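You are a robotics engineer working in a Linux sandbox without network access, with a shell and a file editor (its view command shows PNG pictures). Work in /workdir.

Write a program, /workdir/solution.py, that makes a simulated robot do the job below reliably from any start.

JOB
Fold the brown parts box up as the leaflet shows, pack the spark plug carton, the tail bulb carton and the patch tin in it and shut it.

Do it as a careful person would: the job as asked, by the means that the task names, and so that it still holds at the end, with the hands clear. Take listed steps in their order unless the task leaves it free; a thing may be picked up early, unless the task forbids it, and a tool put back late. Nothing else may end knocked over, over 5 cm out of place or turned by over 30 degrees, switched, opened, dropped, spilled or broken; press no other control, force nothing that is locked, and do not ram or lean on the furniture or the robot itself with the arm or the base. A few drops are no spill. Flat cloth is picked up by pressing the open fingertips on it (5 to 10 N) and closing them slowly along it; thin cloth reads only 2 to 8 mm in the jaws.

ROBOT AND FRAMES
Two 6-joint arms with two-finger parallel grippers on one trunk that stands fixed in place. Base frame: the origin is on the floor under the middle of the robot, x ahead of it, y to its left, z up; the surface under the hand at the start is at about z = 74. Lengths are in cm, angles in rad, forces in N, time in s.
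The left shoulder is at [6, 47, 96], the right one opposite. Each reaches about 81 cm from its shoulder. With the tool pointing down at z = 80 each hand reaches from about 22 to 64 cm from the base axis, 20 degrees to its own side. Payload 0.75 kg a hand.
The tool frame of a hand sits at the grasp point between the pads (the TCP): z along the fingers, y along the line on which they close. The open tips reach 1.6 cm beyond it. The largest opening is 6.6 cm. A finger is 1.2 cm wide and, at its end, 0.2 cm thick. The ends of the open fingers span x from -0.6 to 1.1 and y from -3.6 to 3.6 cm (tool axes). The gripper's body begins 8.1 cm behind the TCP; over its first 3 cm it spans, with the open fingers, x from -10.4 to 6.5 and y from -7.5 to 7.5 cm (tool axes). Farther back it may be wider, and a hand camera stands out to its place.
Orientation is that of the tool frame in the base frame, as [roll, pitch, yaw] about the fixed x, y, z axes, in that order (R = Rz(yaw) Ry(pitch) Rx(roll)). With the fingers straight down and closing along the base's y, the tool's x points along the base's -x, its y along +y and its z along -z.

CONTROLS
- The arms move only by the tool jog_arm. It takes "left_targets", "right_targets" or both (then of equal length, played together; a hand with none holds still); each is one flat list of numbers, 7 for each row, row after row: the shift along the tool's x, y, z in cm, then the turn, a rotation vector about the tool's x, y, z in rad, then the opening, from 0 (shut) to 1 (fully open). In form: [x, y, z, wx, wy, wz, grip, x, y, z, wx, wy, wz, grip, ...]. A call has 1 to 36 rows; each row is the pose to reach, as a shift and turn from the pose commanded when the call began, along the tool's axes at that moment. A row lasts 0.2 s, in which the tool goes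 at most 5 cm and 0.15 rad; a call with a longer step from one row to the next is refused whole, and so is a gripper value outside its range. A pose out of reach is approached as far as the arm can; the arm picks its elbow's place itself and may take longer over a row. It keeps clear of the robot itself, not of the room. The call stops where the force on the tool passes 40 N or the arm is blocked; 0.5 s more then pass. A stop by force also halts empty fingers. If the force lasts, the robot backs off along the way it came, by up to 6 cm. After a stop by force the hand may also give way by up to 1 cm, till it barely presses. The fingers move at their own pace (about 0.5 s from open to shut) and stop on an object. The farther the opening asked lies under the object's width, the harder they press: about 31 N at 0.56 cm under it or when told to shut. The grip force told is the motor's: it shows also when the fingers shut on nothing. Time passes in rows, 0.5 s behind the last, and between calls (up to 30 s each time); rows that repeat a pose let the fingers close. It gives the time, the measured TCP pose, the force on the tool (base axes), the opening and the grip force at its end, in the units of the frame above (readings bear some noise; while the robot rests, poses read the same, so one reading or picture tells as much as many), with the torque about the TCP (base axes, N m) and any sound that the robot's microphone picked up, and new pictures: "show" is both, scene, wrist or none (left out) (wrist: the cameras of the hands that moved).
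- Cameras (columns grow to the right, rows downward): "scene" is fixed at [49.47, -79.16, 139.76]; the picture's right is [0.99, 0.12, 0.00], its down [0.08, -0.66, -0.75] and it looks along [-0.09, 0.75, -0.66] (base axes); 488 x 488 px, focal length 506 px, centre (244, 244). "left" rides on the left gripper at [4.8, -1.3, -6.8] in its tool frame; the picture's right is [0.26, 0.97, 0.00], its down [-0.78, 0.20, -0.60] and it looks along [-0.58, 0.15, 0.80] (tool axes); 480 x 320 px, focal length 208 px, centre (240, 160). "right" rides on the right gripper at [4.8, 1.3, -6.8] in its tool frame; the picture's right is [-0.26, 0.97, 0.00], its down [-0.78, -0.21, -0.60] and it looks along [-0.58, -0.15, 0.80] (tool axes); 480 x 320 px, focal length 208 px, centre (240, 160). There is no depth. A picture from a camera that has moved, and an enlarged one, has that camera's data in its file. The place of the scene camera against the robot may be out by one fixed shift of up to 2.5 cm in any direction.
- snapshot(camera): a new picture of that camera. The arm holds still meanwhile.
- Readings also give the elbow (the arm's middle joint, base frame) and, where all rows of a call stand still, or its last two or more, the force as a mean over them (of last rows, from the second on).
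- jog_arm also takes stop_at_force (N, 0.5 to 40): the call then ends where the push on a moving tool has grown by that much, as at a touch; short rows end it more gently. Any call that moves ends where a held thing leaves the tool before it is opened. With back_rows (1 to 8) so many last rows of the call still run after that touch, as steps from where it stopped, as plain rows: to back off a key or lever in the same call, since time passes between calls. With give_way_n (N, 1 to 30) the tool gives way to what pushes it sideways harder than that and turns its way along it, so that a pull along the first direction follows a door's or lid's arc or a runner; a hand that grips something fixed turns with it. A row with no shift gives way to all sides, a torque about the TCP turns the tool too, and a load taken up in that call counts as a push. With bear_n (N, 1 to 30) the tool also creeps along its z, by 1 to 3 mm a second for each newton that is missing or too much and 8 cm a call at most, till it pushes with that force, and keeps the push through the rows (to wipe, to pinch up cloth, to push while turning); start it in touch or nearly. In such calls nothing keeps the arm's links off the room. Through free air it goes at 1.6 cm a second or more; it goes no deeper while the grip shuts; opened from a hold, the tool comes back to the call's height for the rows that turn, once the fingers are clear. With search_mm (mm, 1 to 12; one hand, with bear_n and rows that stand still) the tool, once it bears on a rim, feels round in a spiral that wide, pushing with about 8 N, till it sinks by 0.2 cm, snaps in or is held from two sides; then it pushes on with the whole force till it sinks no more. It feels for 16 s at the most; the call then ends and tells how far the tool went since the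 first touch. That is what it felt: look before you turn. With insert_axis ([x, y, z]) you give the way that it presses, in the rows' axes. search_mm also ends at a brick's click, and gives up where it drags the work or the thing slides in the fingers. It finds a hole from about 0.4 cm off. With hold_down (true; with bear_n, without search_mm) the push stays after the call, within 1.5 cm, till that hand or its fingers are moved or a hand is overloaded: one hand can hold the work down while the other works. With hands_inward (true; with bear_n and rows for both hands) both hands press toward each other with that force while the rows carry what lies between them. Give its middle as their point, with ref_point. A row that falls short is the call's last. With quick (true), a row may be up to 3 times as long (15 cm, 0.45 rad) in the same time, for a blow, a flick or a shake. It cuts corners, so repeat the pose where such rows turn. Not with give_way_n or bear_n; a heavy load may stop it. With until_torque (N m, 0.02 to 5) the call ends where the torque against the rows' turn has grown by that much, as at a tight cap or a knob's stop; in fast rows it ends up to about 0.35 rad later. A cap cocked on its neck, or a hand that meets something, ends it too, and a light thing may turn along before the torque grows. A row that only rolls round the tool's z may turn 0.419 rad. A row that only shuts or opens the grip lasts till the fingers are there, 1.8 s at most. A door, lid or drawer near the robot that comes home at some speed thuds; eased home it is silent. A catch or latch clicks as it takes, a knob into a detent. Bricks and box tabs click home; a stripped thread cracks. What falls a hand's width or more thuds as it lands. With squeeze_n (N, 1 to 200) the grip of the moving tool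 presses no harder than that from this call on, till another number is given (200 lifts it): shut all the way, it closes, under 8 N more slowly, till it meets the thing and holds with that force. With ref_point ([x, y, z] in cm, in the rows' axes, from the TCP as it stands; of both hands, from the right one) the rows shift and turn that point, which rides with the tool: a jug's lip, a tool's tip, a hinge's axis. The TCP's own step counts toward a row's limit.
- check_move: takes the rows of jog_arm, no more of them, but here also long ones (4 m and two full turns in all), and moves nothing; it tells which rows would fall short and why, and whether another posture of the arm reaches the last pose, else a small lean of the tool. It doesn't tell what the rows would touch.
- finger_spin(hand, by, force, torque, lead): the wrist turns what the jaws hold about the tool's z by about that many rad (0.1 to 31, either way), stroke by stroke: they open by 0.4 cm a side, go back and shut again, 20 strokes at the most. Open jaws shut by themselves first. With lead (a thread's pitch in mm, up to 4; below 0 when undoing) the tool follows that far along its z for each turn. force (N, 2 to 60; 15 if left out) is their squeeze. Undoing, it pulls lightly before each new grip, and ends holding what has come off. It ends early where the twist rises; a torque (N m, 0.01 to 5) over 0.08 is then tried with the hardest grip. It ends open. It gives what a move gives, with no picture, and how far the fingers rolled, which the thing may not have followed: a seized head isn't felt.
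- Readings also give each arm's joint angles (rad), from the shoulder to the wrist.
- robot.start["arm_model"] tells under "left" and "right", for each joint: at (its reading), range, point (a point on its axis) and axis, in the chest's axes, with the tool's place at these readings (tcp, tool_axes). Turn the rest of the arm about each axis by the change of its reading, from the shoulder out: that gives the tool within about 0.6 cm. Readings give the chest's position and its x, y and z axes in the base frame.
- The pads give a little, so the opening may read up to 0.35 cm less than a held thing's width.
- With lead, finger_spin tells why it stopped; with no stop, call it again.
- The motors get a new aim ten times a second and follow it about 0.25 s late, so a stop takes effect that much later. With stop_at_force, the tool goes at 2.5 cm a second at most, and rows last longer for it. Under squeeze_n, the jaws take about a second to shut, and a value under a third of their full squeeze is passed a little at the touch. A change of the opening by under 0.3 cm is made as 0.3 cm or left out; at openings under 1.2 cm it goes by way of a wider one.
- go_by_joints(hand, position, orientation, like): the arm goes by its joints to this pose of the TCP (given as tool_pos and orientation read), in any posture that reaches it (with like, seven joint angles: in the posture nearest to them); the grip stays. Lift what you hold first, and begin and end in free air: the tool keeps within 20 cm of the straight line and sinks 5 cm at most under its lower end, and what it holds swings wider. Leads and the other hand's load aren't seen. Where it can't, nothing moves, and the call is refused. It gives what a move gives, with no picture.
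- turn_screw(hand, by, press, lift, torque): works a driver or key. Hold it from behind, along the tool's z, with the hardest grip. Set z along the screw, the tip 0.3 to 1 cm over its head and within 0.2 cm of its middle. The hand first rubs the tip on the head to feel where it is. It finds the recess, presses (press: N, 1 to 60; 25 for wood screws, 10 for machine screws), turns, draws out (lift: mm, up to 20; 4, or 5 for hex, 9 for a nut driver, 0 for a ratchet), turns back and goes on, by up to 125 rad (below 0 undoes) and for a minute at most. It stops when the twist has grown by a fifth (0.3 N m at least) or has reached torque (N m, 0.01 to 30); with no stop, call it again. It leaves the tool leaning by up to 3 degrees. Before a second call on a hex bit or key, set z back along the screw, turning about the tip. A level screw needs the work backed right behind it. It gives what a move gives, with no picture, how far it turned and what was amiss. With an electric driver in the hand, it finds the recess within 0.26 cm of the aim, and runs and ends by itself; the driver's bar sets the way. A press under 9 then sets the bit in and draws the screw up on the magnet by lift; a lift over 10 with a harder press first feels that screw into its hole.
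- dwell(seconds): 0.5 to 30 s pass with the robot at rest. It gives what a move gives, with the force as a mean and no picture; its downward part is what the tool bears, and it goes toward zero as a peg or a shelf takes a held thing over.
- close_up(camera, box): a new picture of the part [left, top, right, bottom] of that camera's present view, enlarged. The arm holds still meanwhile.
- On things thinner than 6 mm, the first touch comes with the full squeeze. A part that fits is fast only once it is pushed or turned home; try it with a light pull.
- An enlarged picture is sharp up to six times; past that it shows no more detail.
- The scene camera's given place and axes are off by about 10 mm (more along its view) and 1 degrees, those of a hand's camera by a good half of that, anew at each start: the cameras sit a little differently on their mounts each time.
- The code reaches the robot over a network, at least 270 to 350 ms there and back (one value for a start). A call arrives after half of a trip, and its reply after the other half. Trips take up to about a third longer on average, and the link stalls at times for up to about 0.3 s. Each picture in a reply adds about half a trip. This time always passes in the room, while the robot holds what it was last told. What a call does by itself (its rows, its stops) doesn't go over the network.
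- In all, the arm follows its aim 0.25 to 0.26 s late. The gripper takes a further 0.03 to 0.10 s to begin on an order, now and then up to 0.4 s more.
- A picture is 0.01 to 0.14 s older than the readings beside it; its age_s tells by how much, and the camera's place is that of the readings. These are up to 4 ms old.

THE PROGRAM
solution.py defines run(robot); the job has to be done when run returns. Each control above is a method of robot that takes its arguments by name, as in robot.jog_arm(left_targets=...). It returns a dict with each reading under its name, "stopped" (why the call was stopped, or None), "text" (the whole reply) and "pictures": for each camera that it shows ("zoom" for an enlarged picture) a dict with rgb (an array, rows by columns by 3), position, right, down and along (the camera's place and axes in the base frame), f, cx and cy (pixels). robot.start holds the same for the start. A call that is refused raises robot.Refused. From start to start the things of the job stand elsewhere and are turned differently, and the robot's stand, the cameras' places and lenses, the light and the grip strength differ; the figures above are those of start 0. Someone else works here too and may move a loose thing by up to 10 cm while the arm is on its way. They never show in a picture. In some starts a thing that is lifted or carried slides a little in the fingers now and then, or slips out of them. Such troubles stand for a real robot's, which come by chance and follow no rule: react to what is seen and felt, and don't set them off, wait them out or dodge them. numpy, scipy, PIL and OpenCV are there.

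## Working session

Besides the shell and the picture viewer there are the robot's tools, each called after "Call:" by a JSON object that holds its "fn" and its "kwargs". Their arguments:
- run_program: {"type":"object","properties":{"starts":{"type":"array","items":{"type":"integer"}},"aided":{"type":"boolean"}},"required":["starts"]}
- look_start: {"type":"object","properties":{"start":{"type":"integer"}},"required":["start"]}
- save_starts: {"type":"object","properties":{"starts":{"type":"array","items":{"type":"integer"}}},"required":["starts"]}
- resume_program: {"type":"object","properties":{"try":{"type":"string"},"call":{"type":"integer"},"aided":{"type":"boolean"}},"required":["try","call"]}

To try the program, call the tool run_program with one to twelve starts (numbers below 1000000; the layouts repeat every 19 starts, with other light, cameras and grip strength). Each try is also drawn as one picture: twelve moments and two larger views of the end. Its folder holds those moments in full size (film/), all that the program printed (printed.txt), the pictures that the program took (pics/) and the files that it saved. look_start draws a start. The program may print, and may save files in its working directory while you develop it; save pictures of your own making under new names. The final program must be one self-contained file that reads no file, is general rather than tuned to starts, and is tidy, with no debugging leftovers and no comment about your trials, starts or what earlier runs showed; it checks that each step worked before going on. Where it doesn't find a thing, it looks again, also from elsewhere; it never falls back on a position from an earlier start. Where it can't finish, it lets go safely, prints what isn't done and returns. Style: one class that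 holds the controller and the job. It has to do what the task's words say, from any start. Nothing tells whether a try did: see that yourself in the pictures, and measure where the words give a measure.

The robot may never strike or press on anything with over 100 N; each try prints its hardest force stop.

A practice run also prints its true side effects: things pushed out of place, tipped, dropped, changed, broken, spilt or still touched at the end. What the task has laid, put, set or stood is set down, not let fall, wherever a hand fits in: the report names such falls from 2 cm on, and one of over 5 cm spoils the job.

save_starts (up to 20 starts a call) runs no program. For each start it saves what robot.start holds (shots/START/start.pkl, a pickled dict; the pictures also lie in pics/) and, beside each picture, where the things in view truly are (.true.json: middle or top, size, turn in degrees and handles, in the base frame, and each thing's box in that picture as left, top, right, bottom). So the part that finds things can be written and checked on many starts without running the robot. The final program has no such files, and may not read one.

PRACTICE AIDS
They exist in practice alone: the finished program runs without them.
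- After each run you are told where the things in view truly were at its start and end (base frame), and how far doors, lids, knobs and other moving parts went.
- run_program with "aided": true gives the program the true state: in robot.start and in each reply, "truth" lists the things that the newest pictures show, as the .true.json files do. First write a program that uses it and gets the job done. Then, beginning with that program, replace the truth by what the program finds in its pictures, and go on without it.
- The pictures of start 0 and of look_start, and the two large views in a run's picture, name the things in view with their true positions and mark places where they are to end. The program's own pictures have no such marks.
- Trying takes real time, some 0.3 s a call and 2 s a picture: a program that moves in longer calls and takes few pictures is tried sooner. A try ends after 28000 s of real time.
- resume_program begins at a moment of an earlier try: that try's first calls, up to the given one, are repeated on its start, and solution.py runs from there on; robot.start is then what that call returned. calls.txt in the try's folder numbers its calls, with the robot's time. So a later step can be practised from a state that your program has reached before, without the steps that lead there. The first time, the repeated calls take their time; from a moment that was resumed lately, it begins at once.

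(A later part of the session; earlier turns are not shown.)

Call:
{"fn": "run_program", "kwargs": {"starts": [0,1,2,4,5,9,12,11,13,14,15,16], "aided": true}}

```text
start 0: the program ran to its end; ended at 2905 s after 1171 calls; force stops 2, the hardest at 41 N; side effects: none; picture: runs/081_start0/film.png
truly, at the start (base frame, cm): brown parts box middle [41.0, 0.4, 74.1], turned 140.0 degrees; spark plug carton middle [34.9, 30.4, 75.2], turned -156.0 degrees; brown parts box inside top [40.9, 0.3, 74.3], turned 140.0 degrees; tail bulb carton middle [50.9, 29.5, 75.3], turned -24.0 degrees; patch tin middle [48.5, -41.1, 75.0], turned -18.0 degrees; brown parts box back wall middle [34.4, -7.4, 74.1], turned to -0.0 degrees (shut 90.0, open 0.0); brown parts box lid middle [28.2, -14.9, 74.1], turned to -0.0 degrees (shut 90.0, open 0.0); brown parts box left back ear middle [43.9, -15.2, 74.1], turned to 0.0 degrees (shut 90.0, open 0.0); brown parts box left lid wing middle [36.6, -22.2, 74.1], turned to 0.0 degrees (shut 90.0, open 0.0); brown parts box right lid wing middle [19.5, -8.0, 74.1], turned to 0.0 degrees (shut 90.0, open 0.0); brown parts box right back ear middle [25.1, 0.4, 74.1], turned to 0.0 degrees (shut 90.0, open 0.0); brown parts box lid flap middle [22.3, -22.0, 74.1], turned to 0.0 degrees (shut 90.0, open 0.0); brown parts box right front ear middle [38.1, 16.1, 74.1], turned to -0.0 degrees (shut 90.0, open 0.0); brown parts box left side middle [50.4, -7.4, 74.1], turned to 0.0 degrees (shut 90.0, open 0.0); brown parts box right side middle [31.6, 8.3, 74.1], turned to 0.0 degrees (shut 90.0, open 0.0); brown parts box wall top middle [49.4, 10.5, 74.1], turned to -0.0 degrees (shut 90.0, open 0.0)
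truly, at the end (base frame, cm): brown parts box middle [40.7, 1.1, 74.1], turned 180.0 degrees; brown parts box wall top middle [40.7, 8.4, 79.3], turned to 76.2 degrees (shut 90.0, open 0.0)
truly, parts that move: brown parts box back wall turns from 90 (shut) to 0 (open) degrees: -0 at the start, -2.9 to 90.5 on the way, 89.9 at the end; brown parts box lid turns from 90 (shut) to 0 (open) degrees: -0 at the start, -0.6 to 92.3 on the way, 92.3 at the end; brown parts box left back ear turns from 90 (shut) to 0 (open) degrees: 0 at the start, -16.1 to 150.7 on the way, 89.6 at the end; brown parts box left lid wing turns from 90 (shut) to 0 (open) degrees: 0 at the start, 0 to 155.1 on the way, 90.4 at the end; brown parts box right lid wing turns from 90 (shut) to 0 (open) degrees: 0 at the start, 0 to 163.9 on the way, 95.5 at the end; brown parts box right back ear turns from 90 (shut) to 0 (open) degrees: 0 at the start, -21.9 to 151.5 on the way, 89.6 at the end; brown parts box lid flap turns from 90 (shut) to 0 (open) degrees: 0 at the start, 0 to 106.7 on the way, 87.9 at the end; brown parts box right front ear turns from 90 (shut) to 0 (open) degrees: -0 at the start, -21.9 to 151.9 on the way, 89.6 at the end
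38 calibrate; 67 clear_table; 266 fold_sides; 340 fold_ears; 392 fold_front; 434 WITHDRAW the hand was stopped; 448 WITHDRAW the hand was stopped; 540 fold_lid_flaps; 597 raise_back; 672 pack; 819 WITHDRAW the lid does not stay shut; 936 WITHDRAW the lid does not stay shut; 1052 WITHDRAW the lid does not stay shut; 1167 WITHDRAW the lid does not stay shut; 1170 FAILED shut the lid does not stay shut top=76 inner=103? back=90? lid=92? flap=88? nw=96? fw=90? box(40.7,1.1,180)t0

start 1: the program ran to its end; ended at 3047 s after 1216 calls; force stops 1, the hardest at 43 N; side effects: none; picture: runs/081_start1/film.png
truly, at the start (base frame, cm): brown parts box middle [41.2, -0.1, 74.1], turned 144.0 degrees; spark plug carton middle [30.3, 32.7, 75.2], turned -140.0 degrees; brown parts box inside top [41.1, -0.2, 74.3], turned 144.0 degrees; tail bulb carton middle [44.2, 29.4, 75.3], turned 157.0 degrees; patch tin middle [42.1, -42.8, 75.0], turned -33.0 degrees; brown parts box back wall middle [35.2, -8.3, 74.1], turned to -0.0 degrees (shut 90.0, open 0.0); brown parts box lid middle [29.4, -16.1, 74.1], turned to -0.0 degrees (shut 90.0, open 0.0); brown parts box right front ear middle [37.5, 15.4, 74.1], turned to -0.0 degrees (shut 90.0, open 0.0); brown parts box left lid wing middle [38.2, -23.0, 74.1], turned to 0.0 degrees (shut 90.0, open 0.0); brown parts box right lid wing middle [20.2, -9.8, 74.1], turned to 0.0 degrees (shut 90.0, open 0.0); brown parts box left back ear middle [45.0, -15.5, 74.1], turned to 0.0 degrees (shut 90.0, open 0.0); brown parts box right back ear middle [25.4, -1.0, 74.1], turned to 0.0 degrees (shut 90.0, open 0.0); brown parts box lid flap middle [23.9, -23.6, 74.1], turned to 0.0 degrees (shut 90.0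, open 0.0); brown parts box right side middle [31.4, 7.2, 74.1], turned to 0.0 degrees (shut 90.0, open 0.0); brown parts box inner wall middle [50.7, 12.8, 74.1], turned to -0.0 degrees (shut 90.0, open 0.0); brown parts box wall top middle [49.0, 10.5, 74.1], turned to -0.0 degrees (shut 90.0, open 0.0)
truly, at the end (base frame, cm): brown parts box middle [40.8, 0.0, 74.1], turned 178.0 degrees; brown parts box inside top [40.8, -0.2, 74.3], turned 178.0 degrees; brown parts box right front ear middle [34.3, 7.5, 76.7], turned to 89.6 degrees (shut 90.0, open 0.0); brown parts box wall top middle [41.0, 7.3, 79.3], turned to 76.8 degrees (shut 90.0, open 0.0)
truly, parts that move: brown parts box back wall turns from 90 (shut) to 0 (open) degrees: -0 at the start, -3.1 to 90.5 on the way, 90.3 at the end; brown parts box lid turns from 90 (shut) to 0 (open) degrees: -0 at the start, -1.1 to 91 on the way, 91 at the end; brown parts box right front ear turns from 90 (shut) to 0 (open) degrees: -0 at the start, -17.4 to 150 on the way, 89.6 at the end; brown parts box left lid wing turns from 90 (shut) to 0 (open) degrees: 0 at the start, 0 to 158.8 on the way, 93.2 at the end; brown parts box right lid wing turns from 90 (shut) to 0 (open) degrees: 0 at the start, 0 to 154.7 on the way, 90.3 at the end; brown parts box left back ear turns from 90 (shut) to 0 (open) degrees: 0 at the start, -27.9 to 150.6 on the way, 89.8 at the end; brown parts box right back ear turns from 90 (shut) to 0 (open) degrees: 0 at the start, -17.4 to 149 on the way, 89.8 at the end; brown parts box lid flap turns from 90 (shut) to 0 (open) degrees: 0 at the start, 0 to 110.4 on the way, 89.3 at the end
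38 calibrate; 65 clear_table; 278 fold_sides; 364 fold_ears; 427 fold_front; 451 WITHDRAW the hand was stopped; 616 fold_lid_flaps; 652 raise_back; 742 pack; 880 WITHDRAW the lid does not stay shut; 990 WITHDRAW the lid does not stay shut; 1100 WITHDRAW the lid does not stay shut; 1212 WITHDRAW the lid does not stay shut; 1215 FAILED shut the lid does not stay shut top=77 inner=102? back=90? lid=91? flap=89? nw=90? fw=93? box(40.8,0.0,178)t0

start 2: the program ran to its end; ended at 2945 s after 1153 calls; force stops 0; side effects: none; picture: runs/081_start2/film.png
truly, at the start (base frame, cm): brown parts box middle [46.4, 1.6, 74.1], turned 13.0 degrees; spark plug carton middle [28.2, 33.7, 75.2], turned 90.0 degrees; brown parts box inside top [46.3, 1.7, 74.3], turned 13.0 degrees; tail bulb carton middle [45.5, 43.5, 75.3], turned -152.0 degrees; patch tin middle [27.2, -21.5, 75.0], turned 177.0 degrees; brown parts box lid flap middle [39.8, 30.0, 74.1], turned to 0.0 degrees (shut 90.0, open 0.0); brown parts box left side middle [34.5, -1.2, 74.1], turned to 0.0 degrees (shut 90.0, open 0.0); brown parts box left back ear middle [32.2, 8.7, 74.1], turned to 0.0 degrees (shut 90.0, open 0.0); brown parts box left front ear middle [36.8, -11.2, 74.1], turned to -0.0 degrees (shut 90.0, open 0.0); brown parts box lid middle [41.9, 21.0, 74.1], turned to 0.0 degrees (shut 90.0, open 0.0); brown parts box left lid wing middle [30.9, 18.7, 74.1], turned to 0.0 degrees (shut 90.0, open 0.0); brown parts box right lid wing middle [52.7, 23.8, 74.1], turned to 0.0 degrees (shut 90.0, open 0.0); brown parts box back wall middle [44.1, 11.5, 74.1], turned to -0.0 degrees (shut 90.0, open 0.0); brown parts box front wall middle [48.7, -8.4, 74.1], turned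 to -0.0 degrees (shut 90.0, open 0.0); brown parts box wall top middle [49.4, -11.2, 74.1], turned to -0.0 degrees (shut 90.0, open 0.0); brown parts box inner wall middle [50.0, -14.0, 74.1], turned to -0.0 degrees (shut 90.0, open 0.0)
truly, at the end (base frame, cm): brown parts box left front ear middle [34.3, -7.7, 76.7], turned to 89.6 degrees (shut 90.0, open 0.0); brown parts box wall top middle [41.1, -7.8, 79.3], turned to 78.2 degrees (shut 90.0, open 0.0)
truly, parts that move: brown parts box lid flap turns from 90 (shut) to 0 (open) degrees: 0 at the start, 0 to 109.5 on the way, 88.9 at the end; brown parts box left side turns from 90 (shut) to 0 (open) degrees: 0 at the start, 0 to 145.5 on the way, 89.4 at the end; brown parts box left back ear turns from 90 (shut) to 0 (open) degrees: 0 at the start, -25.5 to 151.4 on the way, 89.7 at the end; brown parts box left front ear turns from 90 (shut) to 0 (open) degrees: -0 at the start, -25.5 to 151.2 on the way, 89.6 at the end; brown parts box lid turns from 90 (shut) to 0 (open) degrees: 0 at the start, -0.6 to 91.4 on the way, 91.4 at the end; brown parts box left lid wing turns from 90 (shut) to 0 (open) degrees: 0 at the start, 0 to 161.4 on the way, 94.5 at the end; brown parts box right lid wing turns from 90 (shut) to 0 (open) degrees: 0 at the start, 0 to 154.2 on the way, 90.2 at the end; brown parts box back wall turns from 90 (shut) to 0 (open) degrees: -0 at the start, -1.6 to 90.5 on the way, 90.1 at the end
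38 calibrate; 66 clear_table; 255 fold_sides; 335 fold_ears; 416 fold_front; 549 fold_lid_flaps; 584 raise_back; 660 pack; 803 WITHDRAW the lid does not stay shut; 917 WITHDRAW the lid does not stay shut; 1033 WITHDRAW the lid does not stay shut; 1149 WITHDRAW the lid does not stay shut; 1152 FAILED shut the lid does not stay shut back=90? lid=91? flap=89? nw=94? fw=90? box(41.1,0.4,180)t0

start 4: the program ran to its end; ended at 1463 s after 676 calls; force stops 3, the hardest at 46 N; side effects: none; picture: runs/081_start4/film.png
truly, at the start (base frame, cm): brown parts box middle [46.8, 9.3, 74.1], turned 155.0 degrees; spark plug carton middle [33.9, 34.6, 75.2], turned 39.0 degrees; brown parts box inside top [46.8, 9.1, 74.3], turned 155.0 degrees; tail bulb carton middle [43.3, 35.3, 75.3], turned -34.0 degrees; patch tin middle [54.6, -27.5, 75.0], turned -180.0 degrees; brown parts box right front ear middle [40.1, 23.7, 74.1], turned to -0.0 degrees (shut 90.0, open 0.0); brown parts box lid middle [38.4, -8.8, 74.1], turned to 0.0 degrees (shut 90.0, open 0.0); brown parts box right lid wing middle [28.2, -4.4, 74.1], turned to 0.0 degrees (shut 90.0, open 0.0); brown parts box back wall middle [42.5, 0.0, 74.1], turned to -0.0 degrees (shut 90.0, open 0.0); brown parts box right back ear middle [31.5, 5.2, 74.1], turned to 0.0 degrees (shut 90.0, open 0.0); brown parts box inner wall middle [53.6, 23.8, 74.1], turned to -0.0 degrees (shut 90.0, open 0.0); brown parts box right side middle [35.8, 14.4, 74.1], turned to 0.0 degrees (shut 90.0, open 0.0); brown parts box wall top middle [52.4, 21.2, 74.1], turned to -0.0 degrees (shut 90.0, open 0.0); brown parts box front wall middle [51.2, 18.6, 74.1], turned to -0.0 degrees (shut 90.0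, open 0.0); brown parts box lid flap middle [34.5, -17.2, 74.1], turned to 0.0 degrees (shut 90.0, open 0.0); brown parts box left lid wing middle [48.4, -13.8, 74.1], turned to 0.0 degrees (shut 90.0, open 0.0)
truly, at the end (base frame, cm): brown parts box middle [36.3, -0.3, 74.2], turned -176.0 degrees; spark plug carton middle [53.1, 47.3, 75.2], turned 0.0 degrees; brown parts box inside top [36.4, -0.4, 74.3], turned -176.0 degrees; tail bulb carton middle [42.9, 47.4, 75.3], turned 0.0 degrees; patch tin middle [43.5, -46.8, 75.0], turned 180.0 degrees; brown parts box lid flap middle [38.4, -29.4, 74.2], turned to 0.5 degrees (shut 90.0, open 0.0); brown parts box right lid wing middle [26.6, -21.2, 74.2], turned to 0.4 degrees (shut 90.0, open 0.0); brown parts box lid middle [37.7, -20.1, 74.1], turned to 0.0 degrees (shut 90.0, open 0.0); brown parts box left lid wing middle [48.9, -19.7, 74.2], turned to 0.1 degrees (shut 90.0, open 0.0); brown parts box wall top middle [35.6, 11.2, 77.9], turned to 32.5 degrees (shut 90.0, open 0.0); brown parts box inner wall middle [35.7, 9.3, 79.7], turned to 69.4 degrees (shut 90.0, open 0.0); brown parts box front wall middle [35.7, 9.3, 75.9], turned to 42.5 degrees (shut 90.0, open 0.0); brown parts box right front ear middle [28.9, 6.7, 77.0], turned to 87.9 degrees (shut 90.0, open 0.0); brown parts box back wall middle [37.0, -10.5, 74.2], turned to -0.0 degrees (shut 90.0, open 0.0); brown parts box right back ear middle [29.8, -8.2, 76.9], turned to 87.3 degrees (shut 90.0, open 0.0)
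truly, parts that move: brown parts box right front ear turns from 90 (shut) to 0 (open) degrees: -0 at the start, -18.3 to 152 on the way, 87.9 at the end; brown parts box lid turns from 90 (shut) to 0 (open) degrees: 0 at the start, -0.5 to 1.8 on the way, 0 at the end; brown parts box right lid wing turns from 90 (shut) to 0 (open) degrees: 0 at the start, 0 to 0.4 on the way, 0.4 at the end; brown parts box back wall turns from 90 (shut) to 0 (open) degrees: -0 at the start, -2.4 to 0.1 on the way, -0 at the end; brown parts box right back ear turns from 90 (shut) to 0 (open) degrees: 0 at the start, -18.2 to 151.2 on the way, 87.3 at the end; brown parts box inner wall turns from 90 (shut) to 0 (open) degrees: -0 at the start, -0 to 121 on the way, 69.4 at the end; brown parts box right side turns from 90 (shut) to 0 (open) degrees: 0 at the start, 0 to 142.8 on the way, 84.9 at the end; brown parts box wall top turns from 90 (shut) to 0 (open) degrees: -0 at the start, -0.2 to 60.9 on the way, 32.5 at the end
40 calibrate; 88 clear_table; 293 fold_sides; 376 fold_ears; 507 WITHDRAW the hand was stopped; 575 WITHDRAW the hand was stopped; 591 WITHDRAW the hand was stopped; 669 WITHDRAW the box could not be drawn into place; 675 FAILED fold_front the box could not be drawn into place front=42 top=32 inner=69 ns=85? nfe=88 nbe=87 fs=83? ffe=87? fbe=87? box(36.3,-0.3,184)t0

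start 5: the program ran to its end; ended at 1378 s after 617 calls; force stops 3, the hardest at 48 N; side effects: none; picture: runs/081_start5/film.png
truly, at the start (base frame, cm): brown parts box middle [44.8, 17.2, 74.1], turned 150.0 degrees; spark plug carton middle [29.0, 36.6, 75.2], turned -131.0 degrees; brown parts box inside top [44.7, 17.0, 74.3], turned 150.0 degrees; tail bulb carton middle [54.2, 43.1, 75.3], turned -140.0 degrees; patch tin middle [48.5, -29.6, 75.0], turned -14.0 degrees; brown parts box right front ear middle [39.4, 32.1, 74.1], turned to -0.0 degrees (shut 90.0, open 0.0); brown parts box right side middle [34.2, 23.3, 74.1], turned to 0.0 degrees (shut 90.0, open 0.0); brown parts box lid middle [34.9, -0.1, 74.1], turned to 0.0 degrees (shut 90.0, open 0.0); brown parts box lid flap middle [30.2, -8.1, 74.1], turned to 0.0 degrees (shut 90.0, open 0.0); brown parts box right lid wing middle [25.0, 5.2, 74.1], turned to 0.0 degrees (shut 90.0, open 0.0); brown parts box wall top middle [51.4, 28.5, 74.1], turned to -0.0 degrees (shut 90.0, open 0.0); brown parts box inner wall middle [52.8, 31.0, 74.1], turned to -0.0 degrees (shut 90.0, open 0.0); brown parts box front wall middle [49.9, 26.0, 74.1], turned to -0.0 degrees (shut 90.0, open 0.0); brown parts box back wall middle [39.7, 8.3, 74.1], turned to -0.0 degrees (shut 90.0, open 0.0); brown parts box right back ear middle [29.2, 14.5, 74.1], turned to 0.0 degrees (shut 90.0, open 0.0); brown parts box left lid wing middle [44.4, -5.9, 74.1], turned to 0.0 degrees (shut 90.0, open 0.0)
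truly, at the end (base frame, cm): brown parts box middle [37.1, -2.0, 74.2], turned -177.0 degrees; spark plug carton middle [43.4, 47.4, 75.2], turned 180.0 degrees; brown parts box inside top [37.1, -2.2, 74.3], turned -177.0 degrees; tail bulb carton middle [54.2, 43.1, 75.3], turned -140.0 degrees; patch tin middle [44.8, -46.7, 75.0], turned 1.0 degrees; brown parts box lid flap middle [38.5, -31.1, 74.2], turned to 0.5 degrees (shut 90.0, open 0.0); brown parts box right lid wing middle [27.0, -22.8, 74.2], turned to 0.1 degrees (shut 90.0, open 0.0); brown parts box lid middle [38.1, -21.9, 74.1], turned to 0.0 degrees (shut 90.0, open 0.0); brown parts box left lid wing middle [49.2, -21.7, 74.2], turned to 0.1 degrees (shut 90.0, open 0.0); brown parts box back wall middle [37.6, -12.2, 74.2], turned to -0.0 degrees (shut 90.0, open 0.0); brown parts box right back ear middle [30.6, -10.1, 76.8], turned to 82.0 degrees (shut 90.0, open 0.0); brown parts box inner wall middle [36.7, 6.5, 79.7], turned to 70.5 degrees (shut 90.0, open 0.0)
truly, parts that move: brown parts box right front ear turns from 90 (shut) to 0 (open) degrees: -0 at the start, -27.9 to 151.8 on the way, 88.3 at the end; brown parts box right side turns from 90 (shut) to 0 (open) degrees: 0 at the start, 0 to 146.8 on the way, 87.2 at the end; brown parts box lid turns from 90 (shut) to 0 (open) degrees: 0 at the start, -0.8 to 2.5 on the way, 0 at the end; brown parts box lid flap turns from 90 (shut) to 0 (open) degrees: 0 at the start, 0 to 0.5 on the way, 0.5 at the end; brown parts box right lid wing turns from 90 (shut) to 0 (open) degrees: 0 at the start, 0 to 0.2 on the way, 0.1 at the end; brown parts box wall top turns from 90 (shut) to 0 (open) degrees: -0 at the start, -0 to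 69.4 on the way, 37.9 at the end; brown parts box inner wall turns from 90 (shut) to 0 (open) degrees: -0 at the start, -0.3 to 120 on the way, 70.5 at the end; brown parts box front wall turns from 90 (shut) to 0 (open) degrees: -0 at the start, -1.3 to 90.8 on the way, 51.7 at the end
38 calibrate; 67 clear_table; 280 fold_sides; 360 fold_ears; 541 WITHDRAW the hand was stopped; 557 WITHDRAW the hand was stopped; 594 WITHDRAW the hand was stopped; 610 WITHDRAW the hand was stopped; 616 FAILED fold_front the hand was stopped front=52? top=38 inner=70 ns=87? nfe=88? nbe=82 fs=83? ffe=87? fbe=86? box(37.1,-2.0,183)t0

start 9: the program ran to its end; ended at 1273 s after 558 calls; force stops 4, the hardest at 60 N; side effects: none; picture: runs/081_start9/film.png
truly, at the start (base frame, cm): brown parts box middle [43.6, 6.5, 74.1], turned -172.0 degrees; spark plug carton middle [57.2, 31.6, 75.2], turned 135.0 degrees; brown parts box inside top [43.7, 6.3, 74.3], turned -172.0 degrees; tail bulb carton middle [42.2, 47.0, 75.3], turned 47.0 degrees; patch tin middle [43.3, -35.9, 75.0], turned -130.0 degrees; brown parts box right back ear middle [33.0, -5.3, 74.1], turned to 0.0 degrees (shut 90.0, open 0.0); brown parts box right side middle [31.5, 4.8, 74.1], turned to 0.0 degrees (shut 90.0, open 0.0); brown parts box inner wall middle [41.4, 22.3, 74.1], turned to -0.0 degrees (shut 90.0, open 0.0); brown parts box right lid wing middle [35.5, -15.1, 74.1], turned to 0.0 degrees (shut 90.0, open 0.0); brown parts box wall top middle [41.8, 19.5, 74.1], turned to -0.0 degrees (shut 90.0, open 0.0); brown parts box right front ear middle [30.1, 14.9, 74.1], turned to -0.0 degrees (shut 90.0, open 0.0); brown parts box front wall middle [42.2, 16.6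, 74.1], turned to -0.0 degrees (shut 90.0, open 0.0); brown parts box back wall middle [45.1, -3.6, 74.1], turned to -0.0 degrees (shut 90.0, open 0.0); brown parts box lid middle [46.5, -13.2, 74.1], turned to 0.0 degrees (shut 90.0, open 0.0); brown parts box left front ear middle [54.3, 18.4, 74.1], turned to -0.0 degrees (shut 90.0, open 0.0); brown parts box lid flap middle [47.8, -22.4, 74.1], turned to 0.0 degrees (shut 90.0, open 0.0)
truly, at the end (base frame, cm): brown parts box middle [36.5, -1.0, 74.2], turned -177.0 degrees; spark plug carton middle [54.6, 46.3, 75.2], turned 180.0 degrees; tail bulb carton middle [42.2, 47.0, 75.3], turned 47.0 degrees; patch tin middle [42.9, -47.6, 75.0], turned 179.0 degrees; brown parts box lid flap middle [37.9, -30.2, 74.2], turned to 0.5 degrees (shut 90.0, open 0.0); brown parts box right lid wing middle [26.4, -21.8, 74.2], turned to 0.1 degrees (shut 90.0, open 0.0); brown parts box wall top middle [35.9, 9.8, 78.5], turned to 36.2 degrees (shut 90.0, open 0.0); brown parts box inner wall middle [36.1, 7.4, 79.7], turned to 71.3 degrees (shut 90.0, open 0.0); brown parts box front wall middle [36.0, 8.2, 76.2], turned to 52.1 degrees (shut 90.0, open 0.0); brown parts box lid middle [37.5, -20.9, 74.1], turned to 0.0 degrees (shut 90.0, open 0.0)
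truly, parts that move: brown parts box right back ear turns from 90 (shut) to 0 (open) degrees: 0 at the start, -20.1 to 151.4 on the way, 87.5 at the end; brown parts box right side turns from 90 (shut) to 0 (open) degrees: 0 at the start, 0 to 143.5 on the way, 85.2 at the end; brown parts box inner wall turns from 90 (shut) to 0 (open) degrees: -0 at the start, -1.2 to 120.9 on the way, 71.3 at the end; brown parts box right lid wing turns from 90 (shut) to 0 (open) degrees: 0 at the start, 0 to 0.1 on the way, 0.1 at the end; brown parts box wall top turns from 90 (shut) to 0 (open) degrees: -0 at the start, -0 to 65 on the way, 36.2 at the end; brown parts box right front ear turns from 90 (shut) to 0 (open) degrees: -0 at the start, -20.2 to 151.6 on the way, 87.8 at the end; brown parts box front wall turns from 90 (shut) to 0 (open) degrees: -0 at the start, -1.9 to 90.9 on the way, 52.1 at the end; brown parts box back wall turns from 90 (shut) to 0 (open) degrees: -0 at the start, -2.1 to 0.5 on the way, -0 at the end
38 calibrate; 68 clear_table; 214 fold_sides; 281 fold_ears; 453 WITHDRAW the hand was stopped; 490 WITHDRAW the hand was stopped; 513 WITHDRAW the hand was stopped; 551 WITHDRAW the hand was stopped; 557 FAILED fold_front the hand was stopped front=52 top=36 inner=71 ns=85? nfe=88 nbe=88? fs=83? ffe=87? fbe=86? box(36.5,-1.0,183)t0

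start 12: the program ran to its end; ended at 2836 s after 1084 calls; force stops 0; side effects: none; picture: runs/081_start12/film.png
truly, at the start (base frame, cm): brown parts box middle [41.5, -5.8, 74.1], turned 8.0 degrees; spark plug carton middle [27.4, 33.5, 75.2], turned -8.0 degrees; brown parts box inside top [41.5, -5.7, 74.3], turned 8.0 degrees; tail bulb carton middle [54.2, 29.2, 75.3], turned 81.0 degrees; patch tin middle [33.5, -41.6, 75.0], turned 3.0 degrees; brown parts box front wall middle [42.9, -16.0, 74.1], turned to -0.0 degrees (shut 90.0, open 0.0); brown parts box wall top middle [43.3, -18.8, 74.1], turned to -0.0 degrees (shut 90.0, open 0.0); brown parts box inner wall middle [43.7, -21.6, 74.1], turned to -0.0 degrees (shut 90.0, open 0.0); brown parts box left front ear middle [30.8, -17.6, 74.1], turned to -0.0 degrees (shut 90.0, open 0.0); brown parts box left side middle [29.4, -7.5, 74.1], turned to 0.0 degrees (shut 90.0, open 0.0); brown parts box left lid wing middle [27.7, 12.7, 74.1], turned to 0.0 degrees (shut 90.0, open 0.0); brown parts box lid middle [38.8, 13.9, 74.1], turned to 0.0 degrees (shut 90.0, open 0.0); brown parts box right front ear middle [55.0, -14.3, 74.1], turned to -0.0 degrees (shut 90.0, open 0.0); brown parts box lid flap middle [37.6, 23.1, 74.1], turned to 0.0 degrees (shut 90.0, open 0.0); brown parts box right side middle [53.6, -4.2, 74.1], turned to 0.0 degrees (shut 90.0, open 0.0); brown parts box left back ear middle [28.1, 2.6, 74.1], turned to 0.0 degrees (shut 90.0, open 0.0)
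truly, at the end (base frame, cm): brown parts box wall top middle [40.5, -7.9, 79.3], turned to 80.2 degrees (shut 90.0, open 0.0)
truly, parts that move: brown parts box front wall turns from 90 (shut) to 0 (open) degrees: -0 at the start, -1.8 to 90.5 on the way, 89.5 at the end; brown parts box wall top turns from 90 (shut) to 0 (open) degrees: -0 at the start, -0.1 to 97.5 on the way, 80.2 at the end; brown parts box inner wall turns from 90 (shut) to 0 (open) degrees: -0 at the start, -0 to 104.9 on the way, 98.9 at the end; brown parts box left front ear turns from 90 (shut) to 0 (open) degrees: -0 at the start, -27.9 to 151.3 on the way, 89.6 at the end; brown parts box left side turns from 90 (shut) to 0 (open) degrees: 0 at the start, 0 to 146.8 on the way, 89.3 at the end; brown parts box left lid wing turns from 90 (shut) to 0 (open) degrees: 0 at the start, 0 to 161.1 on the way, 94.3 at the end; brown parts box lid turns from 90 (shut) to 0 (open) degrees: 0 at the start, -0.5 to 91.4 on the way, 91.4 at the end; brown parts box right front ear turns from 90 (shut) to 0 (open) degrees: -0 at the start, -26.9 to 151.1 on the way, 89.6 at the end
36 calibrate; 81 clear_table; 249 fold_sides; 328 fold_ears; 376 fold_front; 482 fold_lid_flaps; 517 raise_back; 592 pack; 736 WITHDRAW the lid does not stay shut; 847 WITHDRAW the lid does not stay shut; 966 WITHDRAW the lid does not stay shut; 1080 WITHDRAW the lid does not stay shut; 1083 FAILED shut the lid does not stay shut back=90? lid=91? flap=89? nw=94? fw=90? box(40.5,0.6,180)t0

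start 11: the program ran to its end; ended at 1700 s after 683 calls; force stops 1, the hardest at 40 N; side effects: none; picture: runs/081_start11/film.png
truly, at the start (base frame, cm): brown parts box middle [44.5, 6.3, 74.1], turned 180.0 degrees; spark plug carton middle [37.9, 43.3, 75.2], turned -113.0 degrees; brown parts box inside top [44.5, 6.1, 74.3], turned 180.0 degrees; tail bulb carton middle [64.9, 19.1, 75.3], turned 61.0 degrees; patch tin middle [54.6, -40.4, 75.0], turned -101.0 degrees; brown parts box right lid wing middle [33.2, -13.9, 74.1], turned to 0.0 degrees (shut 90.0, open 0.0); brown parts box right back ear middle [32.2, -3.8, 74.1], turned to 0.0 degrees (shut 90.0, open 0.0); brown parts box lid middle [44.3, -13.6, 74.1], turned to 0.0 degrees (shut 90.0, open 0.0); brown parts box right front ear middle [32.3, 16.6, 74.1], turned to -0.0 degrees (shut 90.0, open 0.0); brown parts box back wall middle [44.4, -3.9, 74.1], turned to -0.0 degrees (shut 90.0, open 0.0); brown parts box inner wall middle [44.6, 22.3, 74.1], turned to -0.0 degrees (shut 90.0, open 0.0); brown parts box lid flap middle [44.3, -22.9, 74.1], turned to 0.0 degrees (shut 90.0, open 0.0); brown parts box wall top middle [44.6, 19.4, 74.1], turned to -0.0 degrees (shut 90.0, open 0.0); brown parts box front wall middle [44.5, 16.5, 74.1], turned to -0.0 degrees (shut 90.0, open 0.0); brown parts box right side middle [32.3, 6.4, 74.1], turned to 0.0 degrees (shut 90.0, open 0.0); brown parts box left lid wing middle [55.5, -14.0, 74.1], turned to 0.0 degrees (shut 90.0, open 0.0)
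truly, at the end (base frame, cm): brown parts box middle [41.5, 1.0, 74.1], turned -179.0 degrees; brown parts box inside top [41.5, 0.8, 74.3], turned -179.0 degrees; brown parts box right front ear middle [34.6, 8.2, 76.7], turned to 89.6 degrees (shut 90.0, open 0.0); brown parts box wall top middle [41.4, 8.3, 79.3], turned to 84.6 degrees (shut 90.0, open 0.0)
truly, parts that move: brown parts box right lid wing turns from 90 (shut) to 0 (open) degrees: 0 at the start, 0 to 162.9 on the way, 95.1 at the end; brown parts box right back ear turns from 90 (shut) to 0 (open) degrees: 0 at the start, -33.7 to 151.2 on the way, 89.8 at the end; brown parts box lid turns from 90 (shut) to 0 (open) degrees: 0 at the start, -0.5 to 91.1 on the way, 91.1 at the end; brown parts box right front ear turns from 90 (shut) to 0 (open) degrees: -0 at the start, -33.7 to 150.9 on the way, 89.6 at the end; brown parts box back wall turns from 90 (shut) to 0 (open) degrees: -0 at the start, -2 to 90.5 on the way, 90.2 at the end; brown parts box inner wall turns from 90 (shut) to 0 (open) degrees: -0 at the start, -0 to 106.5 on the way, 94.6 at the end; brown parts box lid flap turns from 90 (shut) to 0 (open) degrees: 0 at the start, 0 to 107.9 on the way, 89.1 at the end; brown parts box wall top turns from 90 (shut) to 0 (open) degrees: -0 at the start, -0 to 98.1 on the way, 84.6 at the end
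38 calibrate; 55 clear_table; 216 fold_sides; 283 fold_ears; 330 fold_front; 374 WITHDRAW the hand was stopped; 471 fold_lid_flaps; 503 raise_back; 577 pack; 681 shut; END back=90? lid=91? flap=89? nw=95? fw=90? box(41.5,1.0,181)t0

start 13: the program ran to its end; ended at 1535 s after 662 calls; force stops 4, the hardest at 52 N; side effects: none; picture: runs/081_start13/film.png
truly, at the start (base frame, cm): brown parts box middle [45.4, 19.5, 74.1], turned 152.0 degrees; spark plug carton middle [53.9, 46.3, 75.2], turned 87.0 degrees; brown parts box inside top [45.3, 19.4, 74.3], turned 152.0 degrees; tail bulb carton middle [39.6, 42.8, 75.3], turned -116.0 degrees; patch tin middle [43.4, -30.0, 75.0], turned -143.0 degrees; brown parts box right lid wing middle [26.1, 6.7, 74.1], turned to 0.0 degrees (shut 90.0, open 0.0); brown parts box lid middle [36.2, 1.9, 74.1], turned to 0.0 degrees (shut 90.0, open 0.0); brown parts box lid flap middle [31.9, -6.3, 74.1], turned to 0.0 degrees (shut 90.0, open 0.0); brown parts box right back ear middle [29.9, 16.1, 74.1], turned to 0.0 degrees (shut 90.0, open 0.0); brown parts box back wall middle [40.7, 10.5, 74.1], turned to -0.0 degrees (shut 90.0, open 0.0); brown parts box left lid wing middle [45.9, -3.6, 74.1], turned to 0.0 degrees (shut 90.0, open 0.0); brown parts box right front ear middle [39.3, 34.3, 74.1], turned to -0.0 degrees (shut 90.0, open 0.0); brown parts box left back ear middle [51.5, 4.9, 74.1], turned to 0.0 degrees (shut 90.0, open 0.0); brown parts box right side middle [34.6, 25.2, 74.1], turned to 0.0 degrees (shut 90.0, open 0.0); brown parts box front wall middle [50.1, 28.6, 74.1], turned to -0.0 degrees (shut 90.0, open 0.0); brown parts box wall top middle [51.5, 31.1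, 74.1], turned to -0.0 degrees (shut 90.0, open 0.0)
truly, at the end (base frame, cm): brown parts box middle [37.2, -1.5, 74.2], turned -176.0 degrees; spark plug carton middle [53.9, 46.3, 75.2], turned 87.0 degrees; tail bulb carton middle [39.6, 42.8, 75.3], turned -116.0 degrees; patch tin middle [44.0, -47.3, 75.0], turned 180.0 degrees; brown parts box lid flap middle [39.0, -30.7, 74.2], turned to 0.5 degrees (shut 90.0, open 0.0); brown parts box right lid wing middle [27.3, -22.4, 74.2], turned to 0.1 degrees (shut 90.0, open 0.0); brown parts box lid middle [38.4, -21.4, 74.1], turned to 0.0 degrees (shut 90.0, open 0.0); brown parts box left lid wing middle [49.5, -21.1, 74.2], turned to 0.1 degrees (shut 90.0, open 0.0); brown parts box wall top middle [36.5, 9.3, 78.5], turned to 33.2 degrees (shut 90.0, open 0.0); brown parts box inner wall middle [36.6, 7.0, 79.8], turned to 71.6 degrees (shut 90.0, open 0.0); brown parts box front wall middle [36.6, 7.7, 76.2], turned to 51.4 degrees (shut 90.0, open 0.0); brown parts box back wall middle [37.8, -11.7, 74.2], turned to -0.0 degrees (shut 90.0, open 0.0)
truly, parts that move: brown parts box right lid wing turns from 90 (shut) to 0 (open) degrees: 0 at the start, 0 to 0.1 on the way, 0.1 at the end; brown parts box lid turns from 90 (shut) to 0 (open) degrees: 0 at the start, -0.5 to 2 on the way, 0 at the end; brown parts box lid flap turns from 90 (shut) to 0 (open) degrees: 0 at the start, 0 to 0.6 on the way, 0.5 at the end; brown parts box right back ear turns from 90 (shut) to 0 (open) degrees: 0 at the start, -24.3 to 152 on the way, 84.3 at the end; brown parts box back wall turns from 90 (shut) to 0 (open) degrees: -0 at the start, -2.7 to 0.6 on the way, -0 at the end; brown parts box left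 lid wing turns from 90 (shut) to 0 (open) degrees: 0 at the start, 0 to 0.1 on the way, 0.1 at the end; brown parts box right front ear turns from 90 (shut) to 0 (open) degrees: -0 at the start, -24.3 to 151.7 on the way, 87.9 at the end; brown parts box left back ear turns from 90 (shut) to 0 (open) degrees: 0 at the start, -13.9 to 150.1 on the way, 87 at the end
38 calibrate; 80 clear_table; 164 WITHDRAW the hand was stopped; 335 fold_sides; 418 fold_ears; 586 WITHDRAW the hand was stopped; 602 WITHDRAW the hand was stopped; 639 WITHDRAW the hand was stopped; 655 WITHDRAW the hand was stopped; 661 FAILED fold_front the hand was stopped front=51 top=33 inner=72 ns=84? nfe=88? nbe=84? fs=84? ffe=87? fbe=87? box(37.2,-1.5,184)t0

start 14: the program ran to its end; ended at 1357 s after 586 calls; force stops 5, the hardest at 58 N; side effects: none; picture: runs/081_start14/film.png
truly, at the start (base frame, cm): brown parts box middle [40.9, -0.2, 74.1], turned 28.0 degrees; spark plug carton middle [39.9, 37.3, 75.2], turned -7.0 degrees; brown parts box inside top [40.8, -0.1, 74.3], turned 28.0 degrees; tail bulb carton middle [51.5, 30.6, 75.3], turned -46.0 degrees; patch tin middle [48.3, -29.0, 75.0], turned 89.0 degrees; brown parts box left side middle [30.1, -5.9, 74.1], turned to 0.0 degrees (shut 90.0, open 0.0); brown parts box left back ear middle [25.4, 3.1, 74.1], turned to 0.0 degrees (shut 90.0, open 0.0); brown parts box left front ear middle [34.8, -15.0, 74.1], turned to -0.0 degrees (shut 90.0, open 0.0); brown parts box lid middle [31.6, 17.4, 74.1], turned to -0.0 degrees (shut 90.0, open 0.0); brown parts box back wall middle [36.1, 8.8, 74.1], turned to -0.0 degrees (shut 90.0, open 0.0); brown parts box lid flap middle [27.3, 25.6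, 74.1], turned to 0.0 degrees (shut 90.0, open 0.0); brown parts box left lid wing middle [21.6, 12.5, 74.1], turned to 0.0 degrees (shut 90.0, open 0.0); brown parts box right lid wing middle [41.3, 22.9, 74.1], turned to 0.0 degrees (shut 90.0, open 0.0); brown parts box front wall middle [45.6, -9.3, 74.1], turned to -0.0 degrees (shut 90.0, open 0.0); brown parts box right back ear middle [47.0, 14.4, 74.1], turned to 0.0 degrees (shut 90.0, open 0.0); brown parts box wall top middle [47.0, -11.8, 74.1], turned to -0.0 degrees (shut 90.0, open 0.0)
truly, at the end (base frame, cm): brown parts box middle [36.8, 2.2, 74.2], turned -1.0 degrees; spark plug carton middle [45.0, 46.8, 75.2], turned 0.0 degrees; brown parts box inside top [36.8, 2.4, 74.3], turned -1.0 degrees; tail bulb carton middle [54.6, 46.7, 75.3], turned 0.0 degrees; patch tin middle [43.5, -47.3, 75.0], turned 0.0 degrees; brown parts box lid flap middle [37.1, 31.4, 74.2], turned to 0.5 degrees (shut 90.0, open 0.0); brown parts box left lid wing middle [25.9, 22.5, 74.2], turned to 0.0 degrees (shut 90.0, open 0.0); brown parts box lid middle [37.0, 22.1, 74.1], turned to -0.0 degrees (shut 90.0, open 0.0); brown parts box wall top middle [36.7, -8.6, 78.5], turned to 34.4 degrees (shut 90.0, open 0.0)
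truly, parts that move: brown parts box left side turns from 90 (shut) to 0 (open) degrees: 0 at the start, 0 to 143.7 on the way, 85.1 at the end; brown parts box left back ear turns from 90 (shut) to 0 (open) degrees: 0 at the start, -20.5 to 151.3 on the way, 87.4 at the end; brown parts box left front ear turns from 90 (shut) to 0 (open) degrees: -0 at the start, -20.5 to 151.8 on the way, 88.4 at the end; brown parts box lid turns from 90 (shut) to 0 (open) degrees: -0 at the start, -0.7 to 2.3 on the way, -0 at the end; brown parts box back wall turns from 90 (shut) to 0 (open) degrees: -0 at the start, -2.3 to 0.5 on the way, 0 at the end; brown parts box lid flap turns from 90 (shut) to 0 (open) degrees: 0 at the start, 0 to 0.5 on the way, 0.5 at the end; brown parts box left lid wing turns from 90 (shut) to 0 (open) degrees: 0 at the start, 0 to 0 on the way, 0 at the end; brown parts box right lid wing turns from 90 (shut) to 0 (open) degrees: 0 at the start, 0 to 0.1 on the way, 0 at the end
38 calibrate; 78 clear_table; 256 fold_sides; 338 fold_ears; 481 WITHDRAW the hand was stopped; 503 WITHDRAW the hand was stopped; 541 WITHDRAW the hand was stopped; 579 WITHDRAW the hand was stopped; 585 FAILED fold_front the hand was stopped front=52? top=34 inner=71? ns=85? nfe=88? nbe=87? fs=83? ffe=87? fbe=88? box(36.8,-2.2,181)t0

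start 15: the program ran to its end; ended at 1240 s after 551 calls; force stops 3, the hardest at 47 N; side effects: none; picture: runs/081_start15/film.png
truly, at the start (base frame, cm): brown parts box middle [39.9, 0.5, 74.1], turned -163.0 degrees; spark plug carton middle [39.3, 38.8, 75.2], turned 155.0 degrees; brown parts box inside top [39.9, 0.3, 74.3], turned -163.0 degrees; tail bulb carton middle [35.6, 28.6, 75.3], turned 108.0 degrees; patch tin middle [30.5, -37.9, 75.0], turned 158.0 degrees; brown parts box right back ear middle [31.2, -12.8, 74.1], turned to 0.0 degrees (shut 90.0, open 0.0); brown parts box right lid wing middle [35.1, -22.2, 74.1], turned to 0.0 degrees (shut 90.0, open 0.0); brown parts box back wall middle [42.9, -9.3, 74.1], turned to -0.0 degrees (shut 90.0, open 0.0); brown parts box right side middle [28.2, -3.1, 74.1], turned to 0.0 degrees (shut 90.0, open 0.0); brown parts box lid middle [45.7, -18.6, 74.1], turned to 0.0 degrees (shut 90.0, open 0.0); brown parts box left front ear middle [48.5, 13.8, 74.1], turned to -0.0 degrees (shut 90.0, open 0.0); brown parts box inner wall middle [35.2, 15.7, 74.1], turned to -0.0 degrees (shut 90.0, open 0.0); brown parts box wall top middle [36.0, 13.0, 74.1], turned to -0.0 degrees (shut 90.0, open 0.0); brown parts box right front ear middle [25.2, 6.7, 74.1], turned to -0.0 degrees (shut 90.0, open 0.0); brown parts box lid flap middle [48.4, -27.4, 74.1], turned to 0.0 degrees (shut 90.0, open 0.0); brown parts box front wall middle [36.9, 10.2, 74.1], turned to -0.0 degrees (shut 90.0, open 0.0)
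truly, at the end (base frame, cm): brown parts box middle [36.1, -3.1, 74.2], turned -176.0 degrees; spark plug carton middle [43.7, 47.5, 75.2], turned -180.0 degrees; brown parts box inside top [36.2, -3.3, 74.3], turned -176.0 degrees; tail bulb carton middle [53.3, 47.6, 75.3], turned -179.0 degrees; patch tin middle [45.2, -46.9, 75.0], turned -178.0 degrees; brown parts box lid flap middle [38.0, -32.3, 74.2], turned to 1.2 degrees (shut 90.0, open 0.0); brown parts box right lid wing middle [26.3, -24.1, 74.2], turned to 0.5 degrees (shut 90.0, open 0.0); brown parts box lid middle [37.4, -23.0, 74.1], turned to -0.0 degrees (shut 90.0, open 0.0); brown parts box left lid wing middle [48.6, -22.6, 74.2], turned to 1.0 degrees (shut 90.0, open 0.0); brown parts box wall top middle [35.4, 7.8, 78.5], turned to 17.9 degrees (shut 90.0, open 0.0); brown parts box back wall middle [36.8, -13.4, 74.2], turned to -0.0 degrees (shut 90.0, open 0.0); brown parts box right back ear middle [29.3, -11.1, 77.2], turned to 87.3 degrees (shut 90.0, open 0.0)
truly, parts that move: brown parts box right back ear turns from 90 (shut) to 0 (open) degrees: 0 at the start, -1 to 151.4 on the way, 87.3 at the end; brown parts box right lid wing turns from 90 (shut) to 0 (open) degrees: 0 at the start, 0 to 0.5 on the way, 0.5 at the end; brown parts box back wall turns from 90 (shut) to 0 (open) degrees: -0 at the start, -2 to 1.9 on the way, -0 at the end; brown parts box right side turns from 90 (shut) to 0 (open) degrees: 0 at the start, 0 to 134.5 on the way, 78.6 at the end; brown parts box lid turns from 90 (shut) to 0 (open) degrees: 0 at the start, -1 to 2 on the way, -0 at the end; brown parts box left front ear turns from 90 (shut) to 0 (open) degrees: -0 at the start, -25.6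 to 151.5 on the way, 88 at the end; brown parts box inner wall turns from 90 (shut) to 0 (open) degrees: -0 at the start, -1.2 to 134 on the way, 80.4 at the end; brown parts box wall top turns from 90 (shut) to 0 (open) degrees: -0 at the start, -0 to 34.4 on the way, 17.9 at the end
36 calibrate; 81 clear_table; 251 fold_sides; 334 fold_ears; 480 WITHDRAW the hand was stopped; 503 WITHDRAW the hand was stopped; 525 WITHDRAW the hand was stopped; 544 WITHDRAW the hand was stopped; 550 FAILED fold_front the hand was stopped front=51? top=18 inner=80? ns=79? nfe=88? nbe=87 fs=87? ffe=88? fbe=86? box(36.1,-3.1,184)t0

start 16: the program ran to its end; ended at 1816 s after 784 calls; force stops 0; side effects: none; picture: runs/081_start16/film.png
truly, at the start (base frame, cm): brown parts box middle [44.5, 13.0, 74.1], turned 140.0 degrees; spark plug carton middle [65.5, 31.8, 75.2], turned -155.0 degrees; brown parts box inside top [44.4, 12.9, 74.3], turned 140.0 degrees; tail bulb carton middle [61.4, 39.3, 75.3], turned -46.0 degrees; patch tin middle [58.2, -23.3, 75.0], turned 128.0 degrees; brown parts box lid middle [31.8, -2.3, 74.1], turned to -0.0 degrees (shut 90.0, open 0.0); brown parts box back wall middle [38.0, 5.1, 74.1], turned to -0.0 degrees (shut 90.0, open 0.0); brown parts box left lid wing middle [40.2, -9.7, 74.1], turned to 0.0 degrees (shut 90.0, open 0.0); brown parts box lid flap middle [25.9, -9.5, 74.1], turned to 0.0 degrees (shut 90.0, open 0.0); brown parts box left back ear middle [47.4, -2.6, 74.1], turned to 0.0 degrees (shut 90.0, open 0.0); brown parts box right lid wing middle [23.0, 4.5, 74.1], turned to 0.0 degrees (shut 90.0, open 0.0); brown parts box right front ear middle [41.6, 28.7, 74.1], turned to -0.0 degrees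 (shut 90.0, open 0.0); brown parts box right back ear middle [28.6, 12.9, 74.1], turned to 0.0 degrees (shut 90.0, open 0.0); brown parts box right side middle [35.1, 20.8, 74.1], turned to 0.0 degrees (shut 90.0, open 0.0); brown parts box left side middle [53.9, 5.2, 74.1], turned to -0.0 degrees (shut 90.0, open 0.0); brown parts box wall top middle [52.8, 23.1, 74.1], turned to -0.0 degrees (shut 90.0, open 0.0)
truly, at the end (base frame, cm): brown parts box inside top [40.5, 0.2, 74.3], turned 179.0 degrees; brown parts box wall top middle [40.6, 7.7, 79.3], turned to 74.1 degrees (shut 90.0, open 0.0)
truly, parts that move: brown parts box lid turns from 90 (shut) to 0 (open) degrees: -0 at the start, -0.8 to 90.8 on the way, 90.8 at the end; brown parts box back wall turns from 90 (shut) to 0 (open) degrees: -0 at the start, -2.2 to 90.5 on the way, 90.2 at the end; brown parts box left lid wing turns from 90 (shut) to 0 (open) degrees: 0 at the start, 0 to 159.5 on the way, 94.4 at the end; brown parts box lid flap turns from 90 (shut) to 0 (open) degrees: 0 at the start, 0 to 110.5 on the way, 89.5 at the end; brown parts box left back ear turns from 90 (shut) to 0 (open) degrees: 0 at the start, -27.5 to 149.3 on the way, 89.8 at the end; brown parts box right lid wing turns from 90 (shut) to 0 (open) degrees: 0 at the start, 0 to 157.9 on the way, 92.3 at the end; brown parts box right front ear turns from 90 (shut) to 0 (open) degrees: -0 at the start, -1.6 to 151.4 on the way, 89.6 at the end; brown parts box right back ear turns from 90 (shut) to 0 (open) degrees: 0 at the start, -1.7 to 151.6 on the way, 89.8 at the end
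38 calibrate; 83 clear_table; 242 fold_sides; 322 fold_ears; 392 WITHDRAW the hand was stopped; 461 fold_front; 583 fold_lid_flaps; 616 raise_back; 695 pack; 782 shut; END top=74 inner=105? back=90? lid=91? flap=90? nw=92? fw=94? box(40.5,0.4,179)t0
```

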